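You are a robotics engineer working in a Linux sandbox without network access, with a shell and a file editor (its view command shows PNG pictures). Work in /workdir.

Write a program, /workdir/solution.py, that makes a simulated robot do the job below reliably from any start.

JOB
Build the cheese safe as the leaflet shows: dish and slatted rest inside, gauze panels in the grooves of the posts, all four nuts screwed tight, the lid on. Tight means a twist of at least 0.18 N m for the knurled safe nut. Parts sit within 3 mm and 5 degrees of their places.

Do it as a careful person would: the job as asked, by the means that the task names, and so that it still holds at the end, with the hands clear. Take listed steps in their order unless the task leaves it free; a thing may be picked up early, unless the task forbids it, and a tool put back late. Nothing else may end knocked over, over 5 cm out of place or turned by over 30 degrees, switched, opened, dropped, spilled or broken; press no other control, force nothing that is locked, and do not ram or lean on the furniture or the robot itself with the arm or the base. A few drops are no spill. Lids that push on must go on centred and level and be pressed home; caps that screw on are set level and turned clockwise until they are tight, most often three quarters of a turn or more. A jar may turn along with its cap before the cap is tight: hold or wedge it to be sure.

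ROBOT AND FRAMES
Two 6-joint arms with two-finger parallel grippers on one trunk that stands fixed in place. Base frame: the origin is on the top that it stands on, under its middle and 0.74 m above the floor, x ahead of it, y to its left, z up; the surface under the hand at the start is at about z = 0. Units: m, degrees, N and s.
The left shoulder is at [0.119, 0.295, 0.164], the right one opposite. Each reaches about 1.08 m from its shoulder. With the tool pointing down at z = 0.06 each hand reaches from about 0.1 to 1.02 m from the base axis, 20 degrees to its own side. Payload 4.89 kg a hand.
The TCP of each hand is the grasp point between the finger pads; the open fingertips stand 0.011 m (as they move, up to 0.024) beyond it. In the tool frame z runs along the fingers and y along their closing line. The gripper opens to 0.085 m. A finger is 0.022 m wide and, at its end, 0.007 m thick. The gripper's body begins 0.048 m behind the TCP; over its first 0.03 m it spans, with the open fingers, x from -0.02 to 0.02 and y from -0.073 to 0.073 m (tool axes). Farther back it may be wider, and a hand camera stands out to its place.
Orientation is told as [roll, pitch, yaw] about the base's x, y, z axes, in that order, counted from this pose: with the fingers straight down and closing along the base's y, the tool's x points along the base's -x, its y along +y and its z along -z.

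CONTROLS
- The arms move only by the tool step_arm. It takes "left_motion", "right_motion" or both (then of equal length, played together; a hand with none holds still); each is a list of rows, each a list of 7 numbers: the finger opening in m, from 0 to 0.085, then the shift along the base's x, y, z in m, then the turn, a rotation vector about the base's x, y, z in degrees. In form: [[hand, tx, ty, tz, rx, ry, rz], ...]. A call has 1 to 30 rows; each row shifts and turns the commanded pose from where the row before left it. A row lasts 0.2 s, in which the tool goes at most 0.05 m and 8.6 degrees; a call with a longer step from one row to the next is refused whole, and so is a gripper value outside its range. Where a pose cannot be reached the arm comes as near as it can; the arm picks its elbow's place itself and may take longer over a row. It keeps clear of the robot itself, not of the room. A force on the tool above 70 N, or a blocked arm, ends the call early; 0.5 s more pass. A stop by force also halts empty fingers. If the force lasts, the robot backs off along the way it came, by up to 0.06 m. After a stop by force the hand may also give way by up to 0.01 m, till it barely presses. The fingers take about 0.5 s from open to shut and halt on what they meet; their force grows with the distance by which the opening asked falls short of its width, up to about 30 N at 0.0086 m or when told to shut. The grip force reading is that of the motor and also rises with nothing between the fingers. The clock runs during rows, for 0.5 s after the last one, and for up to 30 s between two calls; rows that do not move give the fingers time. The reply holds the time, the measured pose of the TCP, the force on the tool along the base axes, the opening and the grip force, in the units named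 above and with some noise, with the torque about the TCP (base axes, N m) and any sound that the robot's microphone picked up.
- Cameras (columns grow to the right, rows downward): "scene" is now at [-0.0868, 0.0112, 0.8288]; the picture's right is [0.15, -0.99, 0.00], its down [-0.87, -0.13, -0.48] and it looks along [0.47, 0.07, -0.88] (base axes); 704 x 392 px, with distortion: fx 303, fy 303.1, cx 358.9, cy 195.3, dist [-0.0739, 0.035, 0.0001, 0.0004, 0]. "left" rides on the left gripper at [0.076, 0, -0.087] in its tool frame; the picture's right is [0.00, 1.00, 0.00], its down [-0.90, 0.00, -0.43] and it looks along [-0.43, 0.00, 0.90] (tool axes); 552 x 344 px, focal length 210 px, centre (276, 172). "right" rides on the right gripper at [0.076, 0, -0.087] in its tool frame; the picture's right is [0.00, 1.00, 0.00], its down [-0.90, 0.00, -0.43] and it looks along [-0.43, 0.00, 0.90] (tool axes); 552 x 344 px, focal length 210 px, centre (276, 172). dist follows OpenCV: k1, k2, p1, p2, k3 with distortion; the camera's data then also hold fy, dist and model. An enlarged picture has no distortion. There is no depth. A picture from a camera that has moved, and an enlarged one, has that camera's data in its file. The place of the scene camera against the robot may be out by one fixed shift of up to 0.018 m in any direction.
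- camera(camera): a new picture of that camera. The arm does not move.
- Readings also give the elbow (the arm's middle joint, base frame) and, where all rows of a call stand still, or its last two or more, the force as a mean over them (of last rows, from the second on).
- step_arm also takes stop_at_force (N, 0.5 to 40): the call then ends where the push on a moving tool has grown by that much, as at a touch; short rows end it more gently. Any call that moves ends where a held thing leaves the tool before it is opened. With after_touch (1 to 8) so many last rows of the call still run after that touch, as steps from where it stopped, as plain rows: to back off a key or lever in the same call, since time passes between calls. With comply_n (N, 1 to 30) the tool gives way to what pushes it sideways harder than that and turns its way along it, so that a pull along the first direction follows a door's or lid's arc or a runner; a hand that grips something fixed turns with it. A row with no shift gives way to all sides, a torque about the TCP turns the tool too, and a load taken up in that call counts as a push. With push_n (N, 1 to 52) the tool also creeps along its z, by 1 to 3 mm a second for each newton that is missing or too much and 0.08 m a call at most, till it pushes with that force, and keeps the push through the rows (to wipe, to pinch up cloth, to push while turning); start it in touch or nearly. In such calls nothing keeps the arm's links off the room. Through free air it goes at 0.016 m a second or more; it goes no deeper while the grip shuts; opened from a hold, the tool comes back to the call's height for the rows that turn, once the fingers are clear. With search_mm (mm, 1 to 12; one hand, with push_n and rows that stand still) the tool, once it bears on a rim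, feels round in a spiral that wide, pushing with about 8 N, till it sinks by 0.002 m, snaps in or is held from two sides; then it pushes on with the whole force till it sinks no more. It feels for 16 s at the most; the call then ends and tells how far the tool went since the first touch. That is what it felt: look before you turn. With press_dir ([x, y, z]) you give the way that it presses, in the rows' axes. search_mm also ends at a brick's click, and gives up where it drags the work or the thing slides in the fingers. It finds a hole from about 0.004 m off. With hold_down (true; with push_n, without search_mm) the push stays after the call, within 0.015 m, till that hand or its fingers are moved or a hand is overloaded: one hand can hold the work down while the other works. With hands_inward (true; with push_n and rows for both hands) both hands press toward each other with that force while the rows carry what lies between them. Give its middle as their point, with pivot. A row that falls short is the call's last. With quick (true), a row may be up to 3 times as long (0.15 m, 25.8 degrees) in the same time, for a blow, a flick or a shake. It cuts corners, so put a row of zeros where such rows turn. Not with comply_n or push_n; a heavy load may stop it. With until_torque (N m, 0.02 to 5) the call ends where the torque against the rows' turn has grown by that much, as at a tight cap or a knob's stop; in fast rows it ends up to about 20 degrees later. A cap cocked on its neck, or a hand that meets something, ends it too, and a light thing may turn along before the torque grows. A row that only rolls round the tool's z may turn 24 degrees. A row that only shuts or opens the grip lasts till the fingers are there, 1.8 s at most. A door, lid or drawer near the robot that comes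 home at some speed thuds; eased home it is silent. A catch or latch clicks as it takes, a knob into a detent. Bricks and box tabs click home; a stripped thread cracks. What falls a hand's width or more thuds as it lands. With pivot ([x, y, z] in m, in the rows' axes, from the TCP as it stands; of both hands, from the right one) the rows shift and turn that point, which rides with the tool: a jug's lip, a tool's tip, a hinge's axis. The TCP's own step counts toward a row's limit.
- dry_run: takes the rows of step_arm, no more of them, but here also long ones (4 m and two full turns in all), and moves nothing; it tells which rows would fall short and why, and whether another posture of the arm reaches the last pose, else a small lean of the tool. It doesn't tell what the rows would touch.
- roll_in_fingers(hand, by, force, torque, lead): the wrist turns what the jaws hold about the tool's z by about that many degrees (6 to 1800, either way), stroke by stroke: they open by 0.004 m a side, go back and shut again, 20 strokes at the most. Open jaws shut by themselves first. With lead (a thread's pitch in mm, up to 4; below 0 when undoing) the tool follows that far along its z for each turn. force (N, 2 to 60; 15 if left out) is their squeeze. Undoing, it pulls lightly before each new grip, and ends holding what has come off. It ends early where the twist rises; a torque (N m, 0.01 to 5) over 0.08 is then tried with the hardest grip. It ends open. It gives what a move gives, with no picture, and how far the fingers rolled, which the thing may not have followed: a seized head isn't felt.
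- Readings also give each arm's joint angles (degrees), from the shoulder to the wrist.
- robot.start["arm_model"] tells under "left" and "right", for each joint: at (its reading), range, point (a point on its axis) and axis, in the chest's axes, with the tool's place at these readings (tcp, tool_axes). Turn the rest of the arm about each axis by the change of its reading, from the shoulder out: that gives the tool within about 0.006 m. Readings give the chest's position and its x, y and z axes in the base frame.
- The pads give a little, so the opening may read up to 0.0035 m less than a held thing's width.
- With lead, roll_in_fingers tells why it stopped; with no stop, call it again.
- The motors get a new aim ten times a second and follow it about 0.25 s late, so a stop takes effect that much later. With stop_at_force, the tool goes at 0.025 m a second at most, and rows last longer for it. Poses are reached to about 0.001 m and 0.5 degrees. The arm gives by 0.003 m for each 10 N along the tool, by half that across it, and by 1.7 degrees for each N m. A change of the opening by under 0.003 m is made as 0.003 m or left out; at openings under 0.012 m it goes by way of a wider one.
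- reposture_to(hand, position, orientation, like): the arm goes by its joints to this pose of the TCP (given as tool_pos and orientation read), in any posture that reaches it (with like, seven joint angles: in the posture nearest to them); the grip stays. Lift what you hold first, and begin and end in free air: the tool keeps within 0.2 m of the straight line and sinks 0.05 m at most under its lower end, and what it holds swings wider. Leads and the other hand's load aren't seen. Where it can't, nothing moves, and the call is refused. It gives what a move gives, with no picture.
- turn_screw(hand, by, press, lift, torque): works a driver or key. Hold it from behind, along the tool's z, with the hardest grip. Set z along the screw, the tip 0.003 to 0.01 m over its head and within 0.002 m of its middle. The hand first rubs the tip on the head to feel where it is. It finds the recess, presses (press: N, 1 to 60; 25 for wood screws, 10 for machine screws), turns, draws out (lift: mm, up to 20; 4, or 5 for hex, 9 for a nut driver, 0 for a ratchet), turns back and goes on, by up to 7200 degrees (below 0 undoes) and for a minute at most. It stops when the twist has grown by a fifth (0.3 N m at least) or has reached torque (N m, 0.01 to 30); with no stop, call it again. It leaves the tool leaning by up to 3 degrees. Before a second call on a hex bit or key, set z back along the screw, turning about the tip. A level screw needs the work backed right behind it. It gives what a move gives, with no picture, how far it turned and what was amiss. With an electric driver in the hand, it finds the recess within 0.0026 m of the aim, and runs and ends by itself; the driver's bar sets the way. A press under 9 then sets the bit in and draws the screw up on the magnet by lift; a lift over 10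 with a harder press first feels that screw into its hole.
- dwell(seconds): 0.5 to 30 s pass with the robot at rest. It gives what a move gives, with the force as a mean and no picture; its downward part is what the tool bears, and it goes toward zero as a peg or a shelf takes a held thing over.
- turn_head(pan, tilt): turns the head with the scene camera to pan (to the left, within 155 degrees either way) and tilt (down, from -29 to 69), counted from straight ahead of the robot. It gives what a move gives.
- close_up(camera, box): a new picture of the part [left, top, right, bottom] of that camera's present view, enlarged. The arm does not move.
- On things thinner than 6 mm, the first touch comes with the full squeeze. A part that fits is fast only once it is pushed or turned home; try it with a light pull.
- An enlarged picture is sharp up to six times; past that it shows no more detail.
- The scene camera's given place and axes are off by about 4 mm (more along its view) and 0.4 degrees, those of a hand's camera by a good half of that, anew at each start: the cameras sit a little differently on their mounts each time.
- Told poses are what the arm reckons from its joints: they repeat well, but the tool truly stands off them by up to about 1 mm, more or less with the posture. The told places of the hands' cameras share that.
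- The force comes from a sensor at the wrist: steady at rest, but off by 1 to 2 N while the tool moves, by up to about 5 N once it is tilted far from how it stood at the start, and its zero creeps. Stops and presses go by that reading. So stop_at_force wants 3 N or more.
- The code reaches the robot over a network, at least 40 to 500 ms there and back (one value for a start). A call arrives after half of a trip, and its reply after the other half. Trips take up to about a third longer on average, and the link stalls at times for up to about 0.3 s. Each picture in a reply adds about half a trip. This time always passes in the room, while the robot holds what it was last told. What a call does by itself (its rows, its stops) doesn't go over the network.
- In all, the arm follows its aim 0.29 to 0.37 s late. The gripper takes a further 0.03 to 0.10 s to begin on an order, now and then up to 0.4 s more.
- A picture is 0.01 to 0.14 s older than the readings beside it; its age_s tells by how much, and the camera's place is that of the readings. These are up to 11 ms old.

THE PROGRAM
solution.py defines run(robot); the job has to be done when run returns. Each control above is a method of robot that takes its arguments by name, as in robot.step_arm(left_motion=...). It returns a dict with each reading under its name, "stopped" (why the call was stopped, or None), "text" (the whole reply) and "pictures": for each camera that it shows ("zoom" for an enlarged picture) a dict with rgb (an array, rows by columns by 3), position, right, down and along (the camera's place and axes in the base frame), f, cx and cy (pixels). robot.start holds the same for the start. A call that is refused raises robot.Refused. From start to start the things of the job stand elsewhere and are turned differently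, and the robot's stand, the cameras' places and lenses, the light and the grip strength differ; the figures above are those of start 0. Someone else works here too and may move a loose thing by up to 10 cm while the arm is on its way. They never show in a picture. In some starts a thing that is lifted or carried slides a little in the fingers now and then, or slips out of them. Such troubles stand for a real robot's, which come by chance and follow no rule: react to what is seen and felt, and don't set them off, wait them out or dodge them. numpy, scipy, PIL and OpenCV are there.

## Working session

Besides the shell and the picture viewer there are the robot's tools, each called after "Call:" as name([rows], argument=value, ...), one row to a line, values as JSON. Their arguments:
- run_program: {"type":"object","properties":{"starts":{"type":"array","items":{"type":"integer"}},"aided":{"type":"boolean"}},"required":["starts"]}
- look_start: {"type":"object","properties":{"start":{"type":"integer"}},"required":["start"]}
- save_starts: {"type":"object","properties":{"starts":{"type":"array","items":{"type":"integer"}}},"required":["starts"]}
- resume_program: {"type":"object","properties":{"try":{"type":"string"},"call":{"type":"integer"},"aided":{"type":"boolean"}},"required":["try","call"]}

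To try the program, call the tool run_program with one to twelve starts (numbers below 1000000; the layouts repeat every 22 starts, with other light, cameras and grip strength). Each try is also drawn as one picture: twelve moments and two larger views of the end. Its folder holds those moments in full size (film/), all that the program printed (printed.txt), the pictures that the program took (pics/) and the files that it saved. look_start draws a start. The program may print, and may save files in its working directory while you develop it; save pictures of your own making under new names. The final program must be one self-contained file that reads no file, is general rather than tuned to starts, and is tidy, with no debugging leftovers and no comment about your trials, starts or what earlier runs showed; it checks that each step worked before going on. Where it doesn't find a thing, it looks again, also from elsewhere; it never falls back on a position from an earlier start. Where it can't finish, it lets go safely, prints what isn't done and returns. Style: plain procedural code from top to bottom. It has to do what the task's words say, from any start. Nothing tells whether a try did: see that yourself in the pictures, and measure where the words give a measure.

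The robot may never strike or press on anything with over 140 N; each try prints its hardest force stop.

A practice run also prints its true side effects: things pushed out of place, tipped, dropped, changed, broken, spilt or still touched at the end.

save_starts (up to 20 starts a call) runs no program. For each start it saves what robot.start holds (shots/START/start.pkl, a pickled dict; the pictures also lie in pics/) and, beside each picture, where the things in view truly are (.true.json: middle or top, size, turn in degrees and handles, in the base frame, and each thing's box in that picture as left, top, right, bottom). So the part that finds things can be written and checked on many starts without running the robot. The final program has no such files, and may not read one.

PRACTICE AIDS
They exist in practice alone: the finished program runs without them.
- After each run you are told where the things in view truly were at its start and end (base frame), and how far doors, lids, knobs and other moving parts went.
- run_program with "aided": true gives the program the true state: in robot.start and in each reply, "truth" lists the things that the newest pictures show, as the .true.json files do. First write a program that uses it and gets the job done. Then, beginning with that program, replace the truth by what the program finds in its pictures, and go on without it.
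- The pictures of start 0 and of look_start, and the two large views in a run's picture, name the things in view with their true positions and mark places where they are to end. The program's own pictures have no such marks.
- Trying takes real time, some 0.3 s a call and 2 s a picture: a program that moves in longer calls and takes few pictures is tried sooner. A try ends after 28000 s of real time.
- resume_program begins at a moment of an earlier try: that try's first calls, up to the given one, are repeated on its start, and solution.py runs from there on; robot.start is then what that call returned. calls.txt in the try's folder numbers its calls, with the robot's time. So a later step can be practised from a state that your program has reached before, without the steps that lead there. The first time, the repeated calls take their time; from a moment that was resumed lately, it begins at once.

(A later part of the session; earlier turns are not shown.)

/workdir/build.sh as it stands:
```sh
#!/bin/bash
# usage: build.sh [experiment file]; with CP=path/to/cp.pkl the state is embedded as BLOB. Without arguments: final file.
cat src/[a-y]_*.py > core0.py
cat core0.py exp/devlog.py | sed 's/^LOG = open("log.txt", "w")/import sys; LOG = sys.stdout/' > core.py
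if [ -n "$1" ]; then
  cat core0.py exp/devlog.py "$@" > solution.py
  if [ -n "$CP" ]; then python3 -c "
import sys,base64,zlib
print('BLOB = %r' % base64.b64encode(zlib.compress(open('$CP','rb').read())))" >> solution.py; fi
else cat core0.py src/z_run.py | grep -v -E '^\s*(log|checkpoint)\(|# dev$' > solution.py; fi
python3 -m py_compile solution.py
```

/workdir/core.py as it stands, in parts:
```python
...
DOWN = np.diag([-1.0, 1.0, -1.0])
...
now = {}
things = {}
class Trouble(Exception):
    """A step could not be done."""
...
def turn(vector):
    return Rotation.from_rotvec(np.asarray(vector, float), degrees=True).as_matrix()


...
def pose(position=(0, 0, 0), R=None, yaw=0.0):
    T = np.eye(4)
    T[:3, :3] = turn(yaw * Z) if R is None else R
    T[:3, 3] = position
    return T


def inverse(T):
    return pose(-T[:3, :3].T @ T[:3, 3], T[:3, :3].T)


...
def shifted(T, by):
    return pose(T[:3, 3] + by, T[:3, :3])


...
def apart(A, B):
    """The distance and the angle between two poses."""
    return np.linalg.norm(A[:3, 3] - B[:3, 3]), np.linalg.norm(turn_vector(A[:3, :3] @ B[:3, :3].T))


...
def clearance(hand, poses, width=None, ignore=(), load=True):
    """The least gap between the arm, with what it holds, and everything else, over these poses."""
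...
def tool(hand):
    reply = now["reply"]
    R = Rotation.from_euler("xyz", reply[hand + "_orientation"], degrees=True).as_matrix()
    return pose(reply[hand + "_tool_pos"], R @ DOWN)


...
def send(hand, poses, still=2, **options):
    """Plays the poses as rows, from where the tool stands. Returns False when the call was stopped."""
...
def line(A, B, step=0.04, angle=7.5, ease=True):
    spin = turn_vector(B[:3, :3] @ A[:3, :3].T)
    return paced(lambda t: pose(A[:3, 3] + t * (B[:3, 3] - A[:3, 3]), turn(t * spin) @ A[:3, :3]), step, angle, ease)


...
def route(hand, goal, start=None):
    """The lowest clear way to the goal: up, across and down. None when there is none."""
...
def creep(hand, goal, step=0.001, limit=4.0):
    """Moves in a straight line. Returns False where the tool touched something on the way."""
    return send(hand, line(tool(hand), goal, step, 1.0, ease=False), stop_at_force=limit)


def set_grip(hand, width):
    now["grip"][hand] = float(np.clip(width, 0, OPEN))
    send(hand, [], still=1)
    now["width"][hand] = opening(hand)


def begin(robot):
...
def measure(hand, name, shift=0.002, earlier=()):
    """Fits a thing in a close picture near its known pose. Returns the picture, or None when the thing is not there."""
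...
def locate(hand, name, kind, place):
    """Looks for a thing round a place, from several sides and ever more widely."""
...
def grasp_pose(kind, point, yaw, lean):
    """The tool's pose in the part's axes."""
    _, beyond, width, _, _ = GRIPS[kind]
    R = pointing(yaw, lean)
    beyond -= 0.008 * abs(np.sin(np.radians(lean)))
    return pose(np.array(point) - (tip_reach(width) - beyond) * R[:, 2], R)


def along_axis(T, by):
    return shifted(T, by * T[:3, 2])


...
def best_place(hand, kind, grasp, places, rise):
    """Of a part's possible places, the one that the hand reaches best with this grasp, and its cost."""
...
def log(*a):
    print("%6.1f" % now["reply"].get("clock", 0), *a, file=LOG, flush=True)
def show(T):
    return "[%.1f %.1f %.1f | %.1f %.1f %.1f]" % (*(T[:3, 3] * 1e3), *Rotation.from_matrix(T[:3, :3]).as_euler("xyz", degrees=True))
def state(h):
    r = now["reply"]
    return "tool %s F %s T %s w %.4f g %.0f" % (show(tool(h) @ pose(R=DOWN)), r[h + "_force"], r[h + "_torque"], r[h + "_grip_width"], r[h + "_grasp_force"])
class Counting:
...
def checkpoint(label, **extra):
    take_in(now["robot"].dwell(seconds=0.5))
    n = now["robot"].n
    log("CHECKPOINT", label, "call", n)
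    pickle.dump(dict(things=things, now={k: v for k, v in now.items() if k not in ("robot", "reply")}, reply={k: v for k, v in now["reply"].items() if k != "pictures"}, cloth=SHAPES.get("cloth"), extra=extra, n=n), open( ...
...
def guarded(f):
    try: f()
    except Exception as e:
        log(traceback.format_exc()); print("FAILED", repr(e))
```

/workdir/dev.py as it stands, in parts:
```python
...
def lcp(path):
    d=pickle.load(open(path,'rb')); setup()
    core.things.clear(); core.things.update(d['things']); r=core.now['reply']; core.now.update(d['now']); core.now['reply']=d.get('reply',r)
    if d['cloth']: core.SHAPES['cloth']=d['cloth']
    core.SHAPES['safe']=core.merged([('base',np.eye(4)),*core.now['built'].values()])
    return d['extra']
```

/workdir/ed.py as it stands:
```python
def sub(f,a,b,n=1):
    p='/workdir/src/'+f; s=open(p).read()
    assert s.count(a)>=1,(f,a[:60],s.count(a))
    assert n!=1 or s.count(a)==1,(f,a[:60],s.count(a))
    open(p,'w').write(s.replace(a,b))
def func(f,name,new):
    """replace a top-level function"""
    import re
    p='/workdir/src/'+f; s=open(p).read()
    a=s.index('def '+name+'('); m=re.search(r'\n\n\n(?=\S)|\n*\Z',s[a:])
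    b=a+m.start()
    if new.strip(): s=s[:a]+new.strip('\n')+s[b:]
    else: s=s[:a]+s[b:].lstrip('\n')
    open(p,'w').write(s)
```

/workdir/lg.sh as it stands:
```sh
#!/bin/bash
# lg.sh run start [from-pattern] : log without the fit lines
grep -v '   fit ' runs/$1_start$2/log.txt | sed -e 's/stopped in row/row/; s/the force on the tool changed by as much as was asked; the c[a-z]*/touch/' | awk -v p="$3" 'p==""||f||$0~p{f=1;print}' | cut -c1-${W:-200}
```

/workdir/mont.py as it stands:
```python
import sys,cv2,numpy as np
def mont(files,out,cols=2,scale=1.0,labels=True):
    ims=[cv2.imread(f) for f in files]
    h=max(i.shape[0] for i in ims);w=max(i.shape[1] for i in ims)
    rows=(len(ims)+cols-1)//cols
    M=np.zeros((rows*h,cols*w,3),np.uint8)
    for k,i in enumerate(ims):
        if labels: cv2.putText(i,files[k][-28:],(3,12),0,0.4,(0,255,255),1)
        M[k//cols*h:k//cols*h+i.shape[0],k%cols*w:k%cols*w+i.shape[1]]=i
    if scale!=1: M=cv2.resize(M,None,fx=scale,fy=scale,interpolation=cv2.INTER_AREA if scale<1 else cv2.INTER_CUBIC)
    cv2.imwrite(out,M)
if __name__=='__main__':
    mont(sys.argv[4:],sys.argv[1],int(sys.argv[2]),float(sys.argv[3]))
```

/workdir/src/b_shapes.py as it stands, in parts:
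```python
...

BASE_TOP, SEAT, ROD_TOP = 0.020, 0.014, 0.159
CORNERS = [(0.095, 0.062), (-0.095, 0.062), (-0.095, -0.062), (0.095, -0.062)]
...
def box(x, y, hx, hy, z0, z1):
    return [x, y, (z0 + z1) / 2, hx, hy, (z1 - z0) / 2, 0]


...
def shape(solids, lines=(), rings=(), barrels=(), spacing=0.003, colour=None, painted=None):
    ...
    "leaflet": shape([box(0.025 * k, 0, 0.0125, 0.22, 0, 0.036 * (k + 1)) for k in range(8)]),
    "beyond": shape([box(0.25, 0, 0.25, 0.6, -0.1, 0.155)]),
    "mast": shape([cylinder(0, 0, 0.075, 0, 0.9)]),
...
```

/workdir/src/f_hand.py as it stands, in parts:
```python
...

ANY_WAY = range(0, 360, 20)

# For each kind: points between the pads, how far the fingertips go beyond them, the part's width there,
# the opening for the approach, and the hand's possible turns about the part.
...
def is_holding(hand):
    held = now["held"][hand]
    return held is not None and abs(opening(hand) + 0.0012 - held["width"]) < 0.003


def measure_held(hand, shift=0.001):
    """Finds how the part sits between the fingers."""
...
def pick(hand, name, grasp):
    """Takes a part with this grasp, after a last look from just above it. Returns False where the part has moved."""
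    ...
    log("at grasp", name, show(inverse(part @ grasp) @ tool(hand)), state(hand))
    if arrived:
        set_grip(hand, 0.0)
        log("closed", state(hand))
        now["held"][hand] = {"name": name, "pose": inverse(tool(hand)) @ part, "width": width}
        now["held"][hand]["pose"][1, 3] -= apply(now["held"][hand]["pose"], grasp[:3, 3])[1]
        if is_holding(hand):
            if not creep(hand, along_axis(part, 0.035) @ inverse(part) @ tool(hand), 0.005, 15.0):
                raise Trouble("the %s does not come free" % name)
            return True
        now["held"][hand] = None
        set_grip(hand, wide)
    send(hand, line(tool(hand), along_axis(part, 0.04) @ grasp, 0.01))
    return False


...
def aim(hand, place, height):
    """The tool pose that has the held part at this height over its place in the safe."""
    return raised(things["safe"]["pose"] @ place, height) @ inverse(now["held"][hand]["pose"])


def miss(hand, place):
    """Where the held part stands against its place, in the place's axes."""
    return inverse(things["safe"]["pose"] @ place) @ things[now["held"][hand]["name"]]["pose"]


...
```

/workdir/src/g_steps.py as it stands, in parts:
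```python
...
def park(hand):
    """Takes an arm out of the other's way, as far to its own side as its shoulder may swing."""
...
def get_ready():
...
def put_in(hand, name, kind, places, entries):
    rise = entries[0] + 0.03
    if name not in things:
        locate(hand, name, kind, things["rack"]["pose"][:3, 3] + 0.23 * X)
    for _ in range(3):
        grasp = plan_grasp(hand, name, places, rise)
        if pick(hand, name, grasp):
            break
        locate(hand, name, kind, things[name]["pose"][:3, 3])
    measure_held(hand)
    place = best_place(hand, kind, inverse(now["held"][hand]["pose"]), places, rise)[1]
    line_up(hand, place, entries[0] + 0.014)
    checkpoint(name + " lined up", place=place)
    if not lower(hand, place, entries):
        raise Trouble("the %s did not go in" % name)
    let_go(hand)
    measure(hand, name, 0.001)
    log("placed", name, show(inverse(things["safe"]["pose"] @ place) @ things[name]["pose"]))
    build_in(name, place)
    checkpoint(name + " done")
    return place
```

View /workdir/v/a.png

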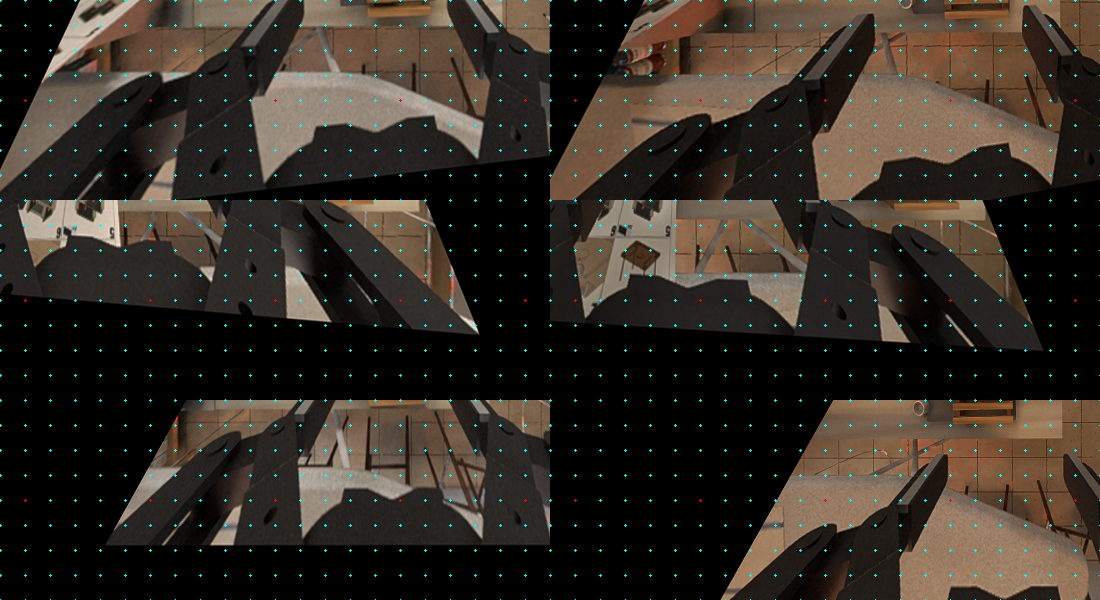

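```bash
cd /workdir && python3 mont.py v/a.png 3 1.0 runs/004_start0/pics/00[3-8]_zoom.png
```

```text
(no output)
```

View /workdir/v/a.png

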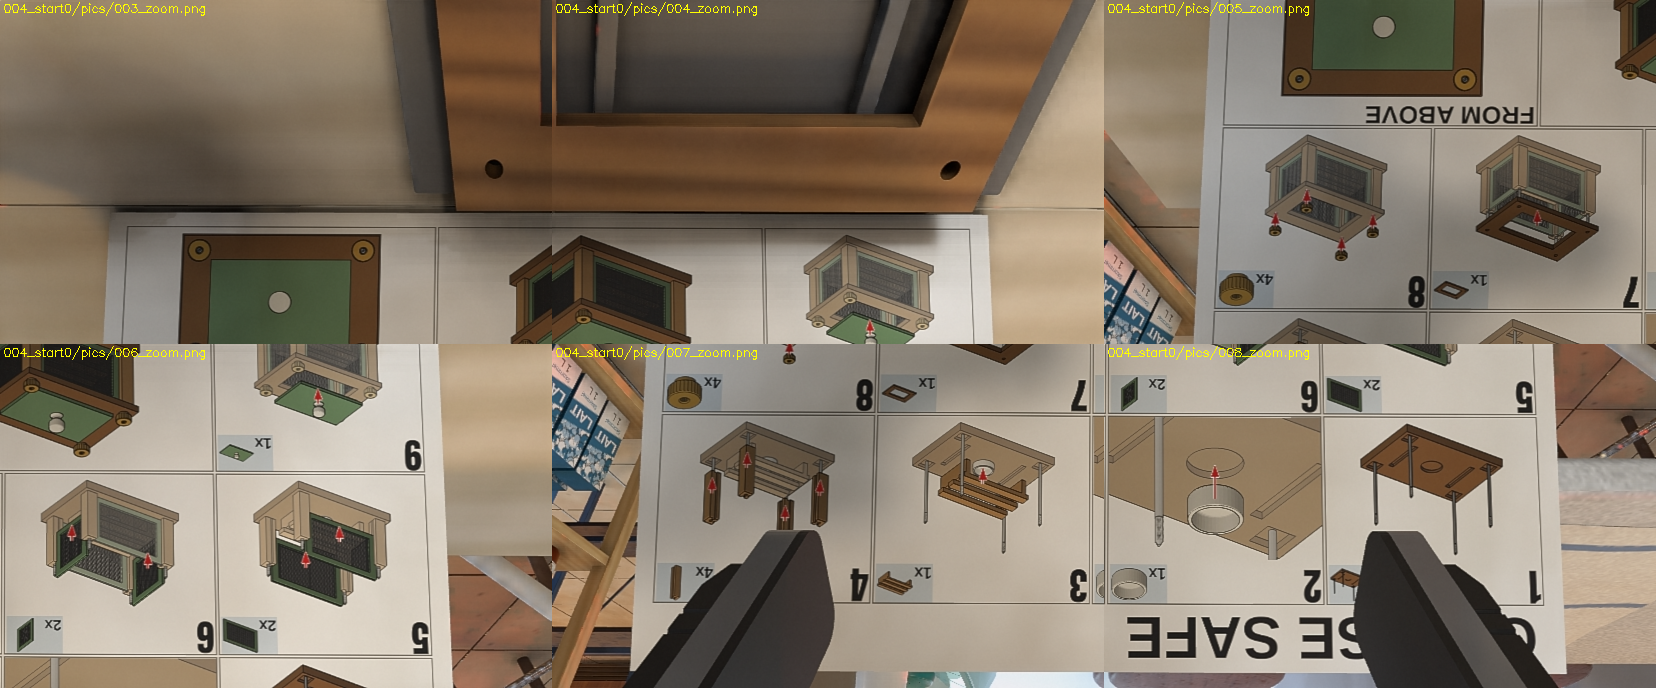

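```bash
cd /workdir && python3 - <<'E'
from ed import *
sub('b_shapes.py','BASE_TOP, SEAT, ROD_TOP = 0.020, 0.014, 0.159','BASE_TOP, SEAT, ROD_TOP = 0.020, 0.015, 0.159')
func('f_hand.py','lower','''
def sink(hand, place, height, aside):
    """Lowers the held part through free air or along its guides, going on past a light rub."""
    for limit in (8.0, 10.0, 12.0, 14.0):
        if creep(hand, shifted(aim(hand, place, height), aside), 0.005, limit) or miss(hand, place)[2, 3] < height + 0.002:
            return True
        if not is_holding(hand):
            break
    return False


def enter(hand, place, entry):
    """Lowers the held part past the height where it meets a rim, trying again a little aside where it lands on it.

    Returns by how much it went in aside of the aim, or None where it would not go in.
    """
    below = max(entry - 0.007, 0.0)
    for k, (x, y) in enumerate(PECKS):
        aside = things["safe"]["pose"][:3, :3] @ place[:3, :3] @ (0.001 * x, 0.001 * y, 0)
        if k:
            send(hand, line(tool(hand), shifted(aim(hand, place, entry + 0.003), aside), 0.004), still=1)
        if k % 3 == 1:
            measure_held(hand, 0.0005)
        through = creep(hand, shifted(aim(hand, place, below), aside))
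        log("entry %.0f try %d" % (entry * 1e3, k), through, show(miss(hand, place)), state(hand))
        if through or miss(hand, place)[2, 3] < below + 0.0025:
            return aside
    return None


def lower(hand, place, entries):
    """Lowers the held part into its place, slowly at the heights where it enters something."""
    aside = np.zeros(3)
    for entry in entries:
        if not sink(hand, place, entry + 0.003, aside):
            return False
        aside = enter(hand, place, entry)
        if aside is None:
            return False
    if miss(hand, place)[2, 3] > 0.005 and not sink(hand, place, 0.003, aside):
        return False
    for limit in (4.0, 8.0):
        touched = not creep(hand, shifted(aim(hand, place, -0.005), aside), limit=limit)
        log("seated", touched, show(miss(hand, place)), state(hand))
        if miss(hand, place)[2, 3] < 0.002:
            return True
    return False
''')
sub('f_hand.py','ANY_WAY = range(0, 360, 20)\n','''ANY_WAY = range(0, 360, 20)
PECKS = [(0, 0), (0, 0), (1, 0), (-1, 0), (0, 1), (0, -1), (0, 0), (1, 1), (-1, -1), (1, -1), (-1, 1), (2, 0), (-2, 0), (0, 2), (0, -2)]
''')
sub('f_hand.py','''                raise Trouble("the %s does not come free" % name)
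''','''                log("SLIP?", name)
                now["held"][hand] = None
                set_grip(hand, wide)
                things[name]["pose"] = part
                return False
''')
sub('g_steps.py','''        if pick(hand, name, grasp):
            break
        locate(''','''        if pick(hand, name, grasp):
            break
        if not measure(hand, name, 0.003):
            locate(''')
sub('b_shapes.py','"beyond": shape([box(0.25, 0, 0.25, 0.6, -0.1, 0.155)]),','"beyond": shape([box(0.25, 0, 0.25, 0.6, -0.1, 0.155)]),')
E
cat > exp/s1.py <<'E'
POSTS = [pose((x, y, SEAT), yaw=yaw) for (x, y), yaw in zip(CORNERS, (180, 270, 0, 90))]
def run(robot):
    begin(Counting(robot))
    def body():
        get_ready()
        checkpoint("ready")
        put_in("left", "dish", "dish", [pose(SEAT * Z, yaw=a) for a in ANY_WAY], [0.005])
        put_in("left", "rest", "rest", [pose(SEAT * Z, yaw=a) for a in (0, 180)], [0.005])
        free = list(POSTS)
        for name in sorted([n for n in things if n.startswith("post")], key=lambda n: things[n]["pose"][1, 3]):
            place = put_in("left", name, "post", free, [0.144, 0.005])
            free = [p for p in free if p is not place]
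        for kind, free in (("long", [pose((0, y, BASE_TOP), yaw=a) for y in (-.062, .062) for a in (0, 180)]), ("short", [pose((x, 0, BASE_TOP), yaw=a) for x in (-.095, .095) for a in (90, 270)])):
            for name in sorted([n for n in things if n.startswith(kind)]):
                place = put_in("left", name, kind, free, [0.111])
                free = [p for p in free if apart(p, place)[0] > 0.01]
        park("left")
        put_in("right", "frame", "frame", [pose(0.131 * Z, yaw=a) for a in (0, 180)], [0.028])
    guarded(body)
E
./build.sh exp/s1.py
```

```text
(no output)
```

Call:
run_program(starts=[121,124,125,126])

```text
start 121: the program ran to its end; ended at 343 s after 193 calls; force stops 0; side effects: cs post0 is still touched; picture: runs/014_start121/film.png
truly, at the start (base frame, m): cheese safe base middle [0.194, -0.01, 0.08], turned -176.0 degrees; grooved safe post middle [0.225, 0.484, 0.066], turned 90.0 degrees; grooved safe post middle [0.225, 0.418, 0.066], turned 90.0 degrees; grooved safe post middle [0.225, 0.352, 0.066], turned 90.0 degrees; grooved safe post middle [0.225, 0.286, 0.066], turned 90.0 degrees; long gauze panel middle [0.375, 0.385, 0.063], turned -90.0 degrees; long gauze panel middle [0.44, 0.385, 0.063], turned -90.0 degrees; short gauze panel middle [0.305, 0.454, 0.063], turned -90.0 degrees; short gauze panel middle [0.305, 0.316, 0.063], turned -90.0 degrees; little vinegar dish middle [0.606, 0.246, 0.014], turned -132.0 degrees; slatted cheese rest middle [0.571, 0.403, 0.03], turned 100.0 degrees; safe top frame middle [0.386, -0.285, 0.024], turned -90.0 degrees; cheese safe lid middle [0.242, -0.233, 0.03], turned -90.0 degrees; knurled safe nut middle [0.092, -0.314, 0.009], turned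 161.0 degrees; knurled safe nut middle [0.401, -0.136, 0.009], turned 173.0 degrees; knurled safe nut middle [0.271, -0.347, 0.017], turned -90.0 degrees
truly, at the end (base frame, m): cheese safe base middle [0.409, 0.05, 0.08], turned -90.0 degrees; grooved safe post middle [0.47, 0.146, 0.193], turned -180.0 degrees; grooved safe post middle [0.347, -0.045, 0.073], turned 0.0 degrees; grooved safe post middle [0.347, 0.145, 0.073], turned -90.0 degrees; grooved safe post middle [0.472, -0.045, 0.073], turned 91.0 degrees; long gauze panel middle [0.375, 0.385, 0.063], turned -90.0 degrees; long gauze panel middle [0.44, 0.385, 0.063], turned -90.0 degrees; short gauze panel middle [0.305, 0.454, 0.063], turned -90.0 degrees; short gauze panel middle [0.305, 0.316, 0.063], turned -90.0 degrees; little vinegar dish middle [0.409, 0.051, 0.025], turned -163.0 degrees; slatted cheese rest middle [0.409, 0.05, 0.037], turned -90.0 degrees; safe top frame middle [0.386, -0.285, 0.024], turned -90.0 degrees; cheese safe lid middle [0.242, -0.233, 0.03], turned -90.0 degrees; knurled safe nut middle [0.092, -0.314, 0.009], turned 161.0 degrees; knurled safe nut middle [0.401, -0.136, 0.009], turned 173.0 degrees; knurled safe nut middle [0.271, -0.347, 0.017], turned -90.0 degrees
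FAILED Trouble('the post 7 did not go in')

start 124: the program ran to its end; ended at 274 s after 148 calls; force stops 0; side effects: cs post2 is still touched; picture: runs/014_start124/film.png
truly, at the start (base frame, m): cheese safe base middle [0.224, 0.12, 0.08], turned 59.0 degrees; grooved safe post middle [0.225, 0.584, 0.066], turned 90.0 degrees; grooved safe post middle [0.225, 0.518, 0.066], turned 90.0 degrees; grooved safe post middle [0.225, 0.452, 0.066], turned 90.0 degrees; grooved safe post middle [0.225, 0.386, 0.066], turned 90.0 degrees; long gauze panel middle [0.375, 0.485, 0.063], turned -90.0 degrees; long gauze panel middle [0.44, 0.485, 0.063], turned -90.0 degrees; short gauze panel middle [0.305, 0.554, 0.063], turned -90.0 degrees; short gauze panel middle [0.305, 0.416, 0.063], turned -90.0 degrees; little vinegar dish middle [0.595, 0.341, 0.018], turned 24.0 degrees; slatted cheese rest middle [0.563, 0.453, 0.03], turned 91.0 degrees; safe top frame middle [0.386, -0.185, 0.024], turned -90.0 degrees; cheese safe lid middle [0.242, -0.133, 0.03], turned -90.0 degrees; knurled safe nut middle [0.204, -0.335, 0.013], turned -4.0 degrees; knurled safe nut middle [0.37, -0.34, 0.013], turned 180.0 degrees; knurled safe nut middle [0.271, -0.299, 0.017], turned -90.0 degrees
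truly, at the end (base frame, m): cheese safe base middle [0.41, 0.15, 0.08], turned 89.0 degrees; grooved safe post middle [0.225, 0.584, 0.066], turned 90.0 degrees; grooved safe post middle [0.225, 0.518, 0.066], turned 90.0 degrees; grooved safe post middle [0.471, 0.053, 0.193], turned 89.0 degrees; grooved safe post middle [0.347, 0.056, 0.073], turned 0.0 degrees; long gauze panel middle [0.375, 0.485, 0.063], turned -90.0 degrees; long gauze panel middle [0.44, 0.485, 0.063], turned -90.0 degrees; short gauze panel middle [0.305, 0.554, 0.063], turned -90.0 degrees; short gauze panel middle [0.305, 0.416, 0.063], turned -90.0 degrees; little vinegar dish middle [0.41, 0.15, 0.025], turned 73.0 degrees; slatted cheese rest middle [0.41, 0.15, 0.037], turned -91.0 degrees; safe top frame middle [0.386, -0.185, 0.024], turned -90.0 degrees; cheese safe lid middle [0.242, -0.133, 0.03], turned -90.0 degrees; knurled safe nut middle [0.204, -0.335, 0.013], turned -4.0 degrees; knurled safe nut middle [0.37, -0.34, 0.013], turned 180.0 degrees; knurled safe nut middle [0.271, -0.299, 0.017], turned -90.0 degrees
FAILED Trouble('the post 5 did not go in')

start 125: the program ran to its end; ended at 171 s after 88 calls; force stops 0; side effects: cs shelf is still touched; picture: runs/014_start125/film.png
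truly, at the start (base frame, m): cheese safe base middle [0.216, -0.039, 0.08], turned 122.0 degrees; grooved safe post middle [0.275, 0.384, 0.066], turned 90.0 degrees; grooved safe post middle [0.275, 0.318, 0.066], turned 90.0 degrees; grooved safe post middle [0.275, 0.252, 0.066], turned 90.0 degrees; grooved safe post middle [0.275, 0.186, 0.066], turned 90.0 degrees; long gauze panel middle [0.425, 0.285, 0.063], turned -90.0 degrees; long gauze panel middle [0.49, 0.285, 0.063], turned -90.0 degrees; short gauze panel middle [0.355, 0.354, 0.063], turned -90.0 degrees; short gauze panel middle [0.355, 0.216, 0.063], turned -90.0 degrees; little vinegar dish middle [0.563, 0.163, 0.018], turned 159.0 degrees; slatted cheese rest middle [0.627, 0.386, 0.026], turned -31.0 degrees; safe top frame middle [0.436, -0.385, 0.024], turned -90.0 degrees; cheese safe lid middle [0.292, -0.333, 0.03], turned -90.0 degrees; knurled safe nut middle [0.16, -0.379, 0.009], turned 120.0 degrees; knurled safe nut middle [0.275, -0.491, 0.017], turned 19.0 degrees; knurled safe nut middle [0.39, -0.236, 0.009], turned 86.0 degrees
truly, at the end (base frame, m): cheese safe base middle [0.365, -0.065, 0.08], turned 112.0 degrees; grooved safe post middle [0.275, 0.384, 0.066], turned 90.0 degrees; grooved safe post middle [0.275, 0.318, 0.066], turned 90.0 degrees; grooved safe post middle [0.275, 0.252, 0.066], turned 90.0 degrees; grooved safe post middle [0.275, 0.186, 0.066], turned 90.0 degrees; long gauze panel middle [0.425, 0.285, 0.063], turned -90.0 degrees; long gauze panel middle [0.49, 0.285, 0.063], turned -90.0 degrees; short gauze panel middle [0.355, 0.354, 0.063], turned -90.0 degrees; short gauze panel middle [0.355, 0.216, 0.063], turned -90.0 degrees;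 little vinegar dish middle [0.366, -0.064, 0.025], turned 129.0 degrees; slatted cheese rest middle [0.411, -0.05, 0.069], turned -91.0 degrees; safe top frame middle [0.436, -0.385, 0.024], turned -90.0 degrees; cheese safe lid middle [0.292, -0.333, 0.03], turned -90.0 degrees; knurled safe nut middle [0.16, -0.379, 0.009], turned 120.0 degrees; knurled safe nut middle [0.275, -0.491, 0.017], turned 19.0 degrees; knurled safe nut middle [0.39, -0.236, 0.009], turned 86.0 degrees
FAILED Trouble('the safe is not where it was')

start 126: the program ran to its end; ended at 284 s after 147 calls; force stops 0; side effects: cs post2 is still touched; picture: runs/014_start126/film.png
truly, at the start (base frame, m): cheese safe base middle [0.209, 0.025, 0.08], turned -36.0 degrees; grooved safe post middle [0.275, 0.434, 0.066], turned 90.0 degrees; grooved safe post middle [0.275, 0.368, 0.066], turned 90.0 degrees; grooved safe post middle [0.275, 0.302, 0.066], turned 90.0 degrees; grooved safe post middle [0.275, 0.236, 0.066], turned 90.0 degrees; long gauze panel middle [0.425, 0.335, 0.063], turned -90.0 degrees; long gauze panel middle [0.49, 0.335, 0.063], turned -90.0 degrees; short gauze panel middle [0.355, 0.404, 0.063], turned -90.0 degrees; short gauze panel middle [0.355, 0.266, 0.063], turned -90.0 degrees; little vinegar dish middle [0.624, 0.193, 0.014], turned -49.0 degrees; slatted cheese rest middle [0.627, 0.381, 0.03], turned -98.0 degrees; safe top frame middle [0.436, -0.335, 0.024], turned -90.0 degrees; cheese safe lid middle [0.292, -0.283, 0.03], turned -90.0 degrees; knurled safe nut middle [0.149, -0.321, 0.009], turned 179.0 degrees; knurled safe nut middle [0.234, -0.479, 0.01], turned 87.0 degrees; knurled safe nut middle [0.321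, -0.397, 0.017], turned -90.0 degrees
truly, at the end (base frame, m): cheese safe base middle [0.411, -0.002, 0.08], turned -90.0 degrees; grooved safe post middle [0.275, 0.434, 0.066], turned 90.0 degrees; grooved safe post middle [0.275, 0.368, 0.066], turned 90.0 degrees; grooved safe post middle [0.349, -0.098, 0.194], turned 1.0 degrees; grooved safe post middle [0.473, -0.096, 0.073], turned 90.0 degrees; long gauze panel middle [0.425, 0.335, 0.063], turned -90.0 degrees; long gauze panel middle [0.49, 0.335, 0.063], turned -90.0 degrees; short gauze panel middle [0.355, 0.404, 0.063], turned -90.0 degrees; short gauze panel middle [0.355, 0.266, 0.063], turned -90.0 degrees; little vinegar dish middle [0.411, -0.003, 0.025], turned -58.0 degrees; slatted cheese rest middle [0.411, -0.002, 0.037], turned 90.0 degrees; safe top frame middle [0.436, -0.335, 0.024], turned -90.0 degrees; cheese safe lid middle [0.292, -0.283, 0.03], turned -90.0 degrees; knurled safe nut middle [0.149, -0.321, 0.009], turned 179.0 degrees; knurled safe nut middle [0.321, -0.397, 0.017], turned -90.0 degrees; knurled safe nut middle [0.321, -0.449, 0.017], turned -90.0 degrees
FAILED Trouble('the post 5 did not go in')
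```

```bash
cd /workdir; for s in 121 124 126; do grep -v '   fit ' runs/014_start$s/log.txt | grep -B14 Traceback | grep -v Traceback | sed -e 's/stopped in row/row/; s/the force on the tool changed by as much as was asked; the c[a-z]*/touch/' | cut -c1-190; echo; done; grep -h "entry" runs/014_start*/log.txt | cut -c1-65
```

```text
 309.9 CHECKPOINT post 6 done call 172
 309.9 plan post 7 cost 1.36 [-0.0 -8.3 117.6 | 0.0 28.0 -90.0]
 320.8 at grasp post 7 [-0.4 0.8 0.9 | 0.1 -0.1 -0.0] tool [232.9 485.3 124.7 | 0.0 28.0 0.0] F [1.9, 0.8, 0.0] T [-0.1, 0.21, 0.05] w 0.0404 g 0
 321.9 closed tool [232.9 485.3 124.8 | 0.0 28.0 0.0] F [1.9, 0.8, 0.0] T [-0.11, 0.2, 0.06] w 0.0240 g 23
 324.5 held post 7 change [0.2 0.2 0.1 | 0.0 0.0 0.0]
 329.0 held post 7 change [-0.2 -0.1 0.1 | -0.0 -0.2 0.0]
 330.7 held post 7 change [0.1 -0.2 0.1 | -0.0 0.0 -0.0]
 330.7 lined up [-0.9 -1.4 157.5 | -0.3 0.2 -0.3]
 332.1 CHECKPOINT post 7 lined up call 187
 337.2 entry 144 try 0 True [0.4 -0.0 137.1 | 0.1 -0.2 0.1] tool [470.2 153.8 268.5 | 0.1 28.0 90.5] F [-1.0, 2.0, 0.4] T [-0.24, -0.11, 0.07] w 0.0240 g 23
 338.9 STOP row 6 (left hand): touch tool [470.8 153.4 251.6 | -0.5 27.7 90.3] F [0.2, 1.0, 0.7] T [-0.34, -0.15, 0.03] w 0.0240 g 23
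 340.1 STOP row 3 (left hand): touch tool [470.3 153.7 251.1 | -0.4 27.7 90.3] F [-0.5, 1.0, 0.3] T [-0.28, -0.14, 0.04] w 0.0240 g 23
 341.2 STOP row 3 (left hand): touch tool [470.1 153.6 250.0 | -0.3 27.6 90.4] F [-0.5, 1.5, -0.8] T [-0.3, -0.06, 0.02] w 0.0240 g 23
 342.5 STOP row 4 (left hand): touch tool [470.3 153.7 248.3 | -0.3 27.9 90.3] F [0.0, 1.9, 0.0] T [-0.26, -0.03, 0.01] w 0.0240 g 23

 238.2 CHECKPOINT post 4 done call 125
 238.2 plan post 5 cost 1.16 [-0.0 -8.3 117.6 | 0.0 28.0 -90.0]
 250.7 at grasp post 5 [-0.4 0.1 0.1 | -0.1 0.3 0.0] tool [233.4 451.3 125.9 | 0.1 28.3 -0.0] F [-1.8, -1.0, 2.8] T [0.14, -0.4, -0.04] w 0.0403 g 0
 251.9 closed tool [233.5 451.3 126.0 | 0.1 28.3 -0.0] F [-1.2, -0.7, 3.6] T [0.13, -0.36, -0.03] w 0.0241 g 40
 254.5 held post 5 change [0.1 0.0 0.6 | -0.0 -0.1 0.0]
 259.1 held post 5 change [-0.2 -0.1 0.2 | -0.0 -0.1 0.0]
 261.2 held post 5 change [-0.1 -0.1 0.0 | -0.0 -0.0 0.0]
 261.2 lined up [0.2 -0.1 158.0 | -0.3 0.1 -0.1]
 262.9 CHECKPOINT post 5 lined up call 142
 268.2 entry 144 try 0 True [-0.3 0.5 136.6 | 0.3 -0.0 0.4] tool [479.6 53.3 269.1 | -0.0 28.9 -0.3] F [-1.0, -0.1, 2.2] T [0.39, -0.36, -0.13] w 0.0241 g 40
 270.0 STOP row 6 (left hand): touch tool [480.2 53.4 253.5 | -0.1 28.9 -0.4] F [-1.9, 0.1, 3.8] T [0.25, -0.43, -0.04] w 0.0241 g 40
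 271.2 STOP row 3 (left hand): touch tool [480.4 53.5 253.5 | -0.3 29.0 -0.4] F [-1.6, -0.7, 3.8] T [0.21, -0.3, -0.05] w 0.0241 g 40
 272.5 STOP row 3 (left hand): touch tool [480.3 53.3 253.5 | -0.2 28.9 -0.5] F [-1.8, -0.1, 4.3] T [0.13, -0.23, -0.03] w 0.0241 g 40
 273.8 STOP row 3 (left hand): touch tool [480.4 53.4 253.5 | -0.2 28.9 -0.6] F [-2.2, -0.5, 4.5] T [0.11, -0.31, -0.05] w 0.0241 g 40

 245.1 CHECKPOINT post 4 done call 124
 245.1 plan post 5 cost 0.22 [0.0 0.0 116.0 | 0.0 0.0 -90.0]
 258.6 at grasp post 5 [0.2 -0.2 0.0 | 0.1 -0.2 -0.4] tool [274.0 301.6 124.9 | -0.1 -1.3 -0.1] F [0.0, -0.6, 0.9] T [0.08, 0.01, 0.01] w 0.0403 g 0
 259.9 closed tool [274.0 301.6 124.9 | -0.1 -1.3 -0.1] F [0.4, -0.5, 0.8] T [0.07, 0.05, 0.01] w 0.0239 g 24
 262.5 held post 5 change [0.3 -0.3 0.0 | 0.1 0.7 -0.0]
 267.6 held post 5 change [-0.5 0.5 0.4 | 0.0 0.1 0.1]
 270.1 held post 5 change [-0.2 -0.1 -0.0 | 0.1 -0.2 -0.0]
 270.1 lined up [0.7 -0.8 158.3 | -0.2 -0.0 -0.1]
 272.4 CHECKPOINT post 5 lined up call 141
 277.7 entry 144 try 0 True [0.2 -0.1 137.5 | 0.3 0.2 0.4] tool [350.0 -97.6 268.0 | 0.0 -0.6 -88.9] F [-0.3, -1.0, 0.5] T [-0.1, 0.05, 0.01] w 0.0239 g 24
 279.7 STOP row 6 (left hand): touch tool [349.8 -97.7 251.5 | 0.2 -0.5 -88.9] F [0.4, -0.6, 1.4] T [-0.09, -0.03, 0.0] w 0.0239 g 24
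 281.0 STOP row 3 (left hand): touch tool [349.8 -97.9 251.5 | 0.1 -0.5 -88.9] F [0.2, -0.6, 1.5] T [-0.04, 0.01, 0.01] w 0.0239 g 24
 282.4 STOP row 3 (left hand): touch tool [349.8 -98.1 251.4 | 0.2 -0.6 -89.4] F [0.1, -0.8, 1.1] T [-0.07, -0.01, 0.01] w 0.0239 g 25
 283.8 STOP row 3 (left hand): touch tool [349.6 -97.8 250.5 | 0.2 -0.5 -89.4] F [0.5, -0.2, 0.0] T [-0.03, -0.05, 0.0] w 0.0239 g 24

 133.9 entry 5 try 0 True [0.4 -0.3 -0.4 | 0.0 -0.3 -0.2] tool [4
 172.9 entry 5 try 0 True [0.2 0.0 -0.0 | 0.2 -0.2 0.3] tool [408
 206.5 entry 144 try 0 True [0.3 0.3 137.3 | 0.0 -0.0 0.1] tool [
 215.9 entry 5 try 0 True [-0.4 -0.4 0.5 | -0.2 0.3 0.2] tool [47
 252.1 entry 144 try 0 True [-0.3 0.2 137.3 | 0.2 0.2 0.1] tool [
 261.2 entry 5 try 0 True [0.2 0.1 1.0 | -0.2 -0.1 0.1] tool [345
 295.1 entry 144 try 0 True [0.6 -0.0 136.7 | -0.1 0.1 -0.0] tool
 304.3 entry 5 try 0 False [-0.1 0.1 2.0 | 0.1 0.1 -0.0] tool [34
 337.2 entry 144 try 0 True [0.4 -0.0 137.1 | 0.1 -0.2 0.1] tool 
 139.9 entry 5 try 0 True [0.1 -0.3 -0.0 | 0.0 -0.1 -0.1] tool [4
 181.9 entry 5 try 0 True [-0.4 -0.2 -0.5 | -0.1 0.2 0.0] tool [4
 222.6 entry 144 try 0 True [0.5 0.4 136.6 | -0.0 -0.4 -0.1] tool
 232.1 entry 5 try 0 False [-0.5 0.2 0.5 | 0.1 0.0 0.1] tool [340
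 268.2 entry 144 try 0 True [-0.3 0.5 136.6 | 0.3 -0.0 0.4] tool 
 140.6 entry 5 try 0 True [0.1 -0.6 0.2 | 0.3 -0.3 0.4] tool [410
 144.0 entry 5 try 0 True [-0.3 -0.2 -0.3 | -0.0 0.2 0.0] tool [4
 188.5 entry 5 try 0 True [0.1 0.4 0.2 | 0.2 0.0 0.2] tool [410.9
 228.9 entry 144 try 0 True [0.2 -0.0 135.7 | -0.1 -0.1 -0.0] too
 238.5 entry 5 try 0 True [0.8 -0.1 1.1 | -0.0 -0.2 -0.0] tool [4
 277.7 entry 144 try 0 True [0.2 -0.1 137.5 | 0.3 0.2 0.4] tool [
```

```bash
cd /workdir && ./lg.sh 014 125 "dish lined up" | head -20; ls runs/014_start125/film; tail -14 runs/014_start125/calls.txt
```

```text
 135.7 CHECKPOINT dish lined up call 68
 140.6 entry 5 try 0 True [0.1 -0.6 0.2 | 0.3 -0.3 0.4] tool [410.5 -49.9 45.9 | 0.3 0.1 -49.7] F [0.1, 0.2, -0.1] T [-0.03, -0.02, 0.02] w 0.0416 g 27
 142.3 STOP row 5 (left hand): touch tool [410.8 -49.9 44.8 | -0.4 0.3 -50.2] F [0.1, 0.1, 0.2] T [-0.02, -0.05, 0.0] w 0.0416 g 26
 142.3 seated True [0.2 -0.7 -0.9 | -0.4 -0.1 -0.1] tool [410.8 -49.9 44.8 | -0.4 0.3 -50.2] F [0.1, 0.1, 0.2] T [-0.02, -0.05, 0.0] w 0.0416 g 26
 145.5 placed dish [1.3 -1.2 -0.8 | -0.8 -9.8 -0.1]
 147.0 CHECKPOINT dish done call 75
 147.0 plan rest cost 0.33 [0.0 0.0 57.3 | 0.0 0.0 180.0]
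 161.2 at grasp rest [0.3 -0.1 0.1 | 0.3 -0.1 -0.1] tool [628.4 384.8 60.8 | -0.1 3.4 -31.1] F [0.5, 0.8, 0.2] T [-0.09, -0.01, 0.03] w 0.0264 g 0
 162.4 closed tool [628.3 384.6 60.8 | 0.3 3.5 -31.1] F [0.1, 0.6, 0.4] T [-0.15, 0.04, 0.02] w 0.0180 g 27
 165.2 held rest change [0.1 0.1 0.2 | 0.0 -0.3 0.1]
 170.2 held rest change [-0.3 -0.1 -0.3 | -0.0 -0.1 0.1]
 170.2 Traceback (most recent call last):
  File "solution.py", line 1439, in guarded
    try: f()
         ~^^
  File "solution.py", line 1449, in body
    put_in("left", "rest", "rest", [pose(SEAT * Z, yaw=a) for a in (0, 180)], [0.005])
    ~~~~~~^^^^^^^^^^^^^^^^^^^^^^^^^^^^^^^^^^^^^^^^^^^^^^^^^^^^^^^^^^^^^^^^^^^^^^^^^^^^
  File "solution.py", line 1397, in put_in
    line_up(hand, place, entries[0] + 0.014)
00_0s.png
01_11s.png
02_25s.png
03_45s.png
04_59s.png
05_75s.png
06_88s.png
07_102s.png
08_116s.png
09_141s.png
10_157s.png
11_171s.png
75 147.0 s dwell
76 148.3 s step_arm
77 154.0 s step_arm
78 154.2 s close_up
79 155.8 s step_arm
80 156.0 s close_up
81 157.3 s step_arm
82 161.2 s step_arm
83 162.4 s step_arm
84 165.2 s step_arm
85 165.3 s close_up
86 170.2 s step_arm
87 170.4 s close_up
88 170.8 s camera
```

View /workdir/runs/014_start125/film.png

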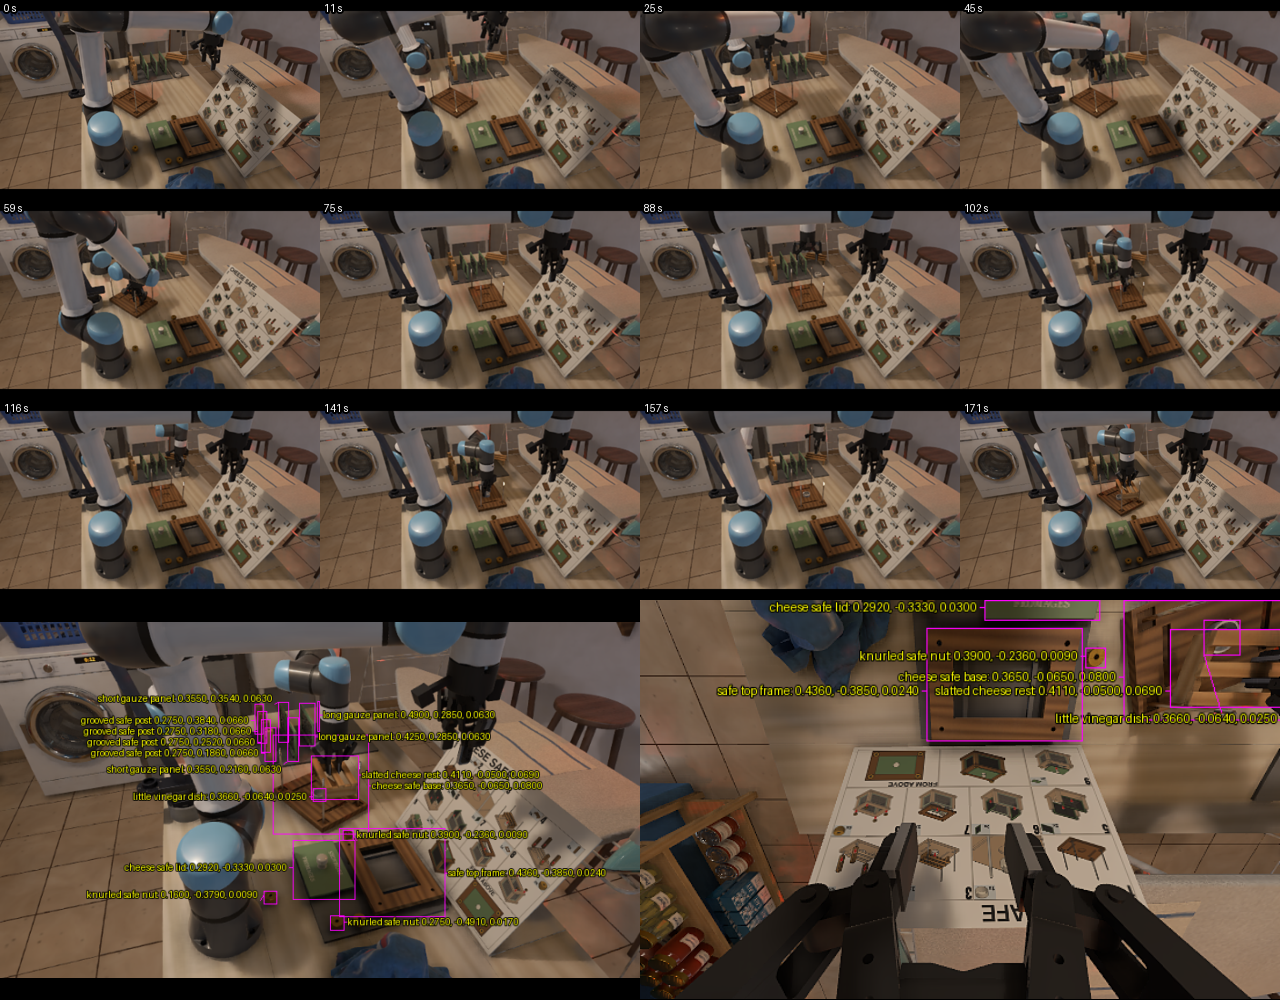

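```bash
cd /workdir && cat > t1.py <<'E'
from dev import *
from core import *
lcp('runs/014_start125/cp_75.pkl')
part=things['rest']['pose']
g=grasp_pose('rest',(0,0,.04),180,0)
part=pose((.6284,.3848,.0035),Rotation.from_euler('xyz',(0,3.4,-31.1),degrees=True).as_matrix()@turn(180*Z))
T=along_axis(part,.035)@g
now['reply']=dict(now['reply']); now['reply']['left_tool_pos']=T[:3,3]; now['reply']['left_orientation']=Rotation.from_matrix(T[:3,:3]@DOWN).as_euler('xyz',degrees=True)
now['held']['left']={'name':'rest','pose':inverse(g),'width':.018}; now['width']['left']=.018
places=[pose(SEAT * Z, yaw=a) for a in (0, 180)]
place=best_place('left','rest',g,places,.035)[1]
goal=aim('left',place,.031)
print(clearance('left',[T]),clearance('left',[goal]))
for P in route('left',goal): print(show(P@pose(R=DOWN)),'%.1f'%(1e3*clearance('left',[P])))
E
python3 t1.py
```

```text
-0.008126882261141995 0.02266806921512081
[631.9 361.2 95.9 | 0.0 3.3 -33.6] -6.8
[627.2 319.7 96.6 | 0.0 3.0 -38.6] -1.3
[619.5 278.7 97.3 | 0.0 2.7 -43.6] 7.8
[608.8 238.4 98.0 | 0.0 2.4 -48.5] 20.5
[595.3 199.0 98.6 | 0.0 2.1 -53.5] 19.6
[578.9 160.6 99.3 | 0.0 1.8 -58.4] 6.7
[559.8 123.5 100.0 | 0.0 1.6 -63.3] 17.1
[538.1 87.9 100.6 | 0.0 1.3 -68.3] 7.0
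[513.9 54.0 101.3 | 0.0 1.0 -73.2] -11.3
[487.3 21.9 102.0 | 0.0 0.7 -78.1] -1.7
[458.5 -8.2 102.6 | 0.0 0.5 -82.9] 4.5
[427.5 -36.2 103.3 | 0.0 0.2 -87.8] 3.0
[411.3 -49.4 103.6 | 0.0 0.0 -90.2] 22.7
```

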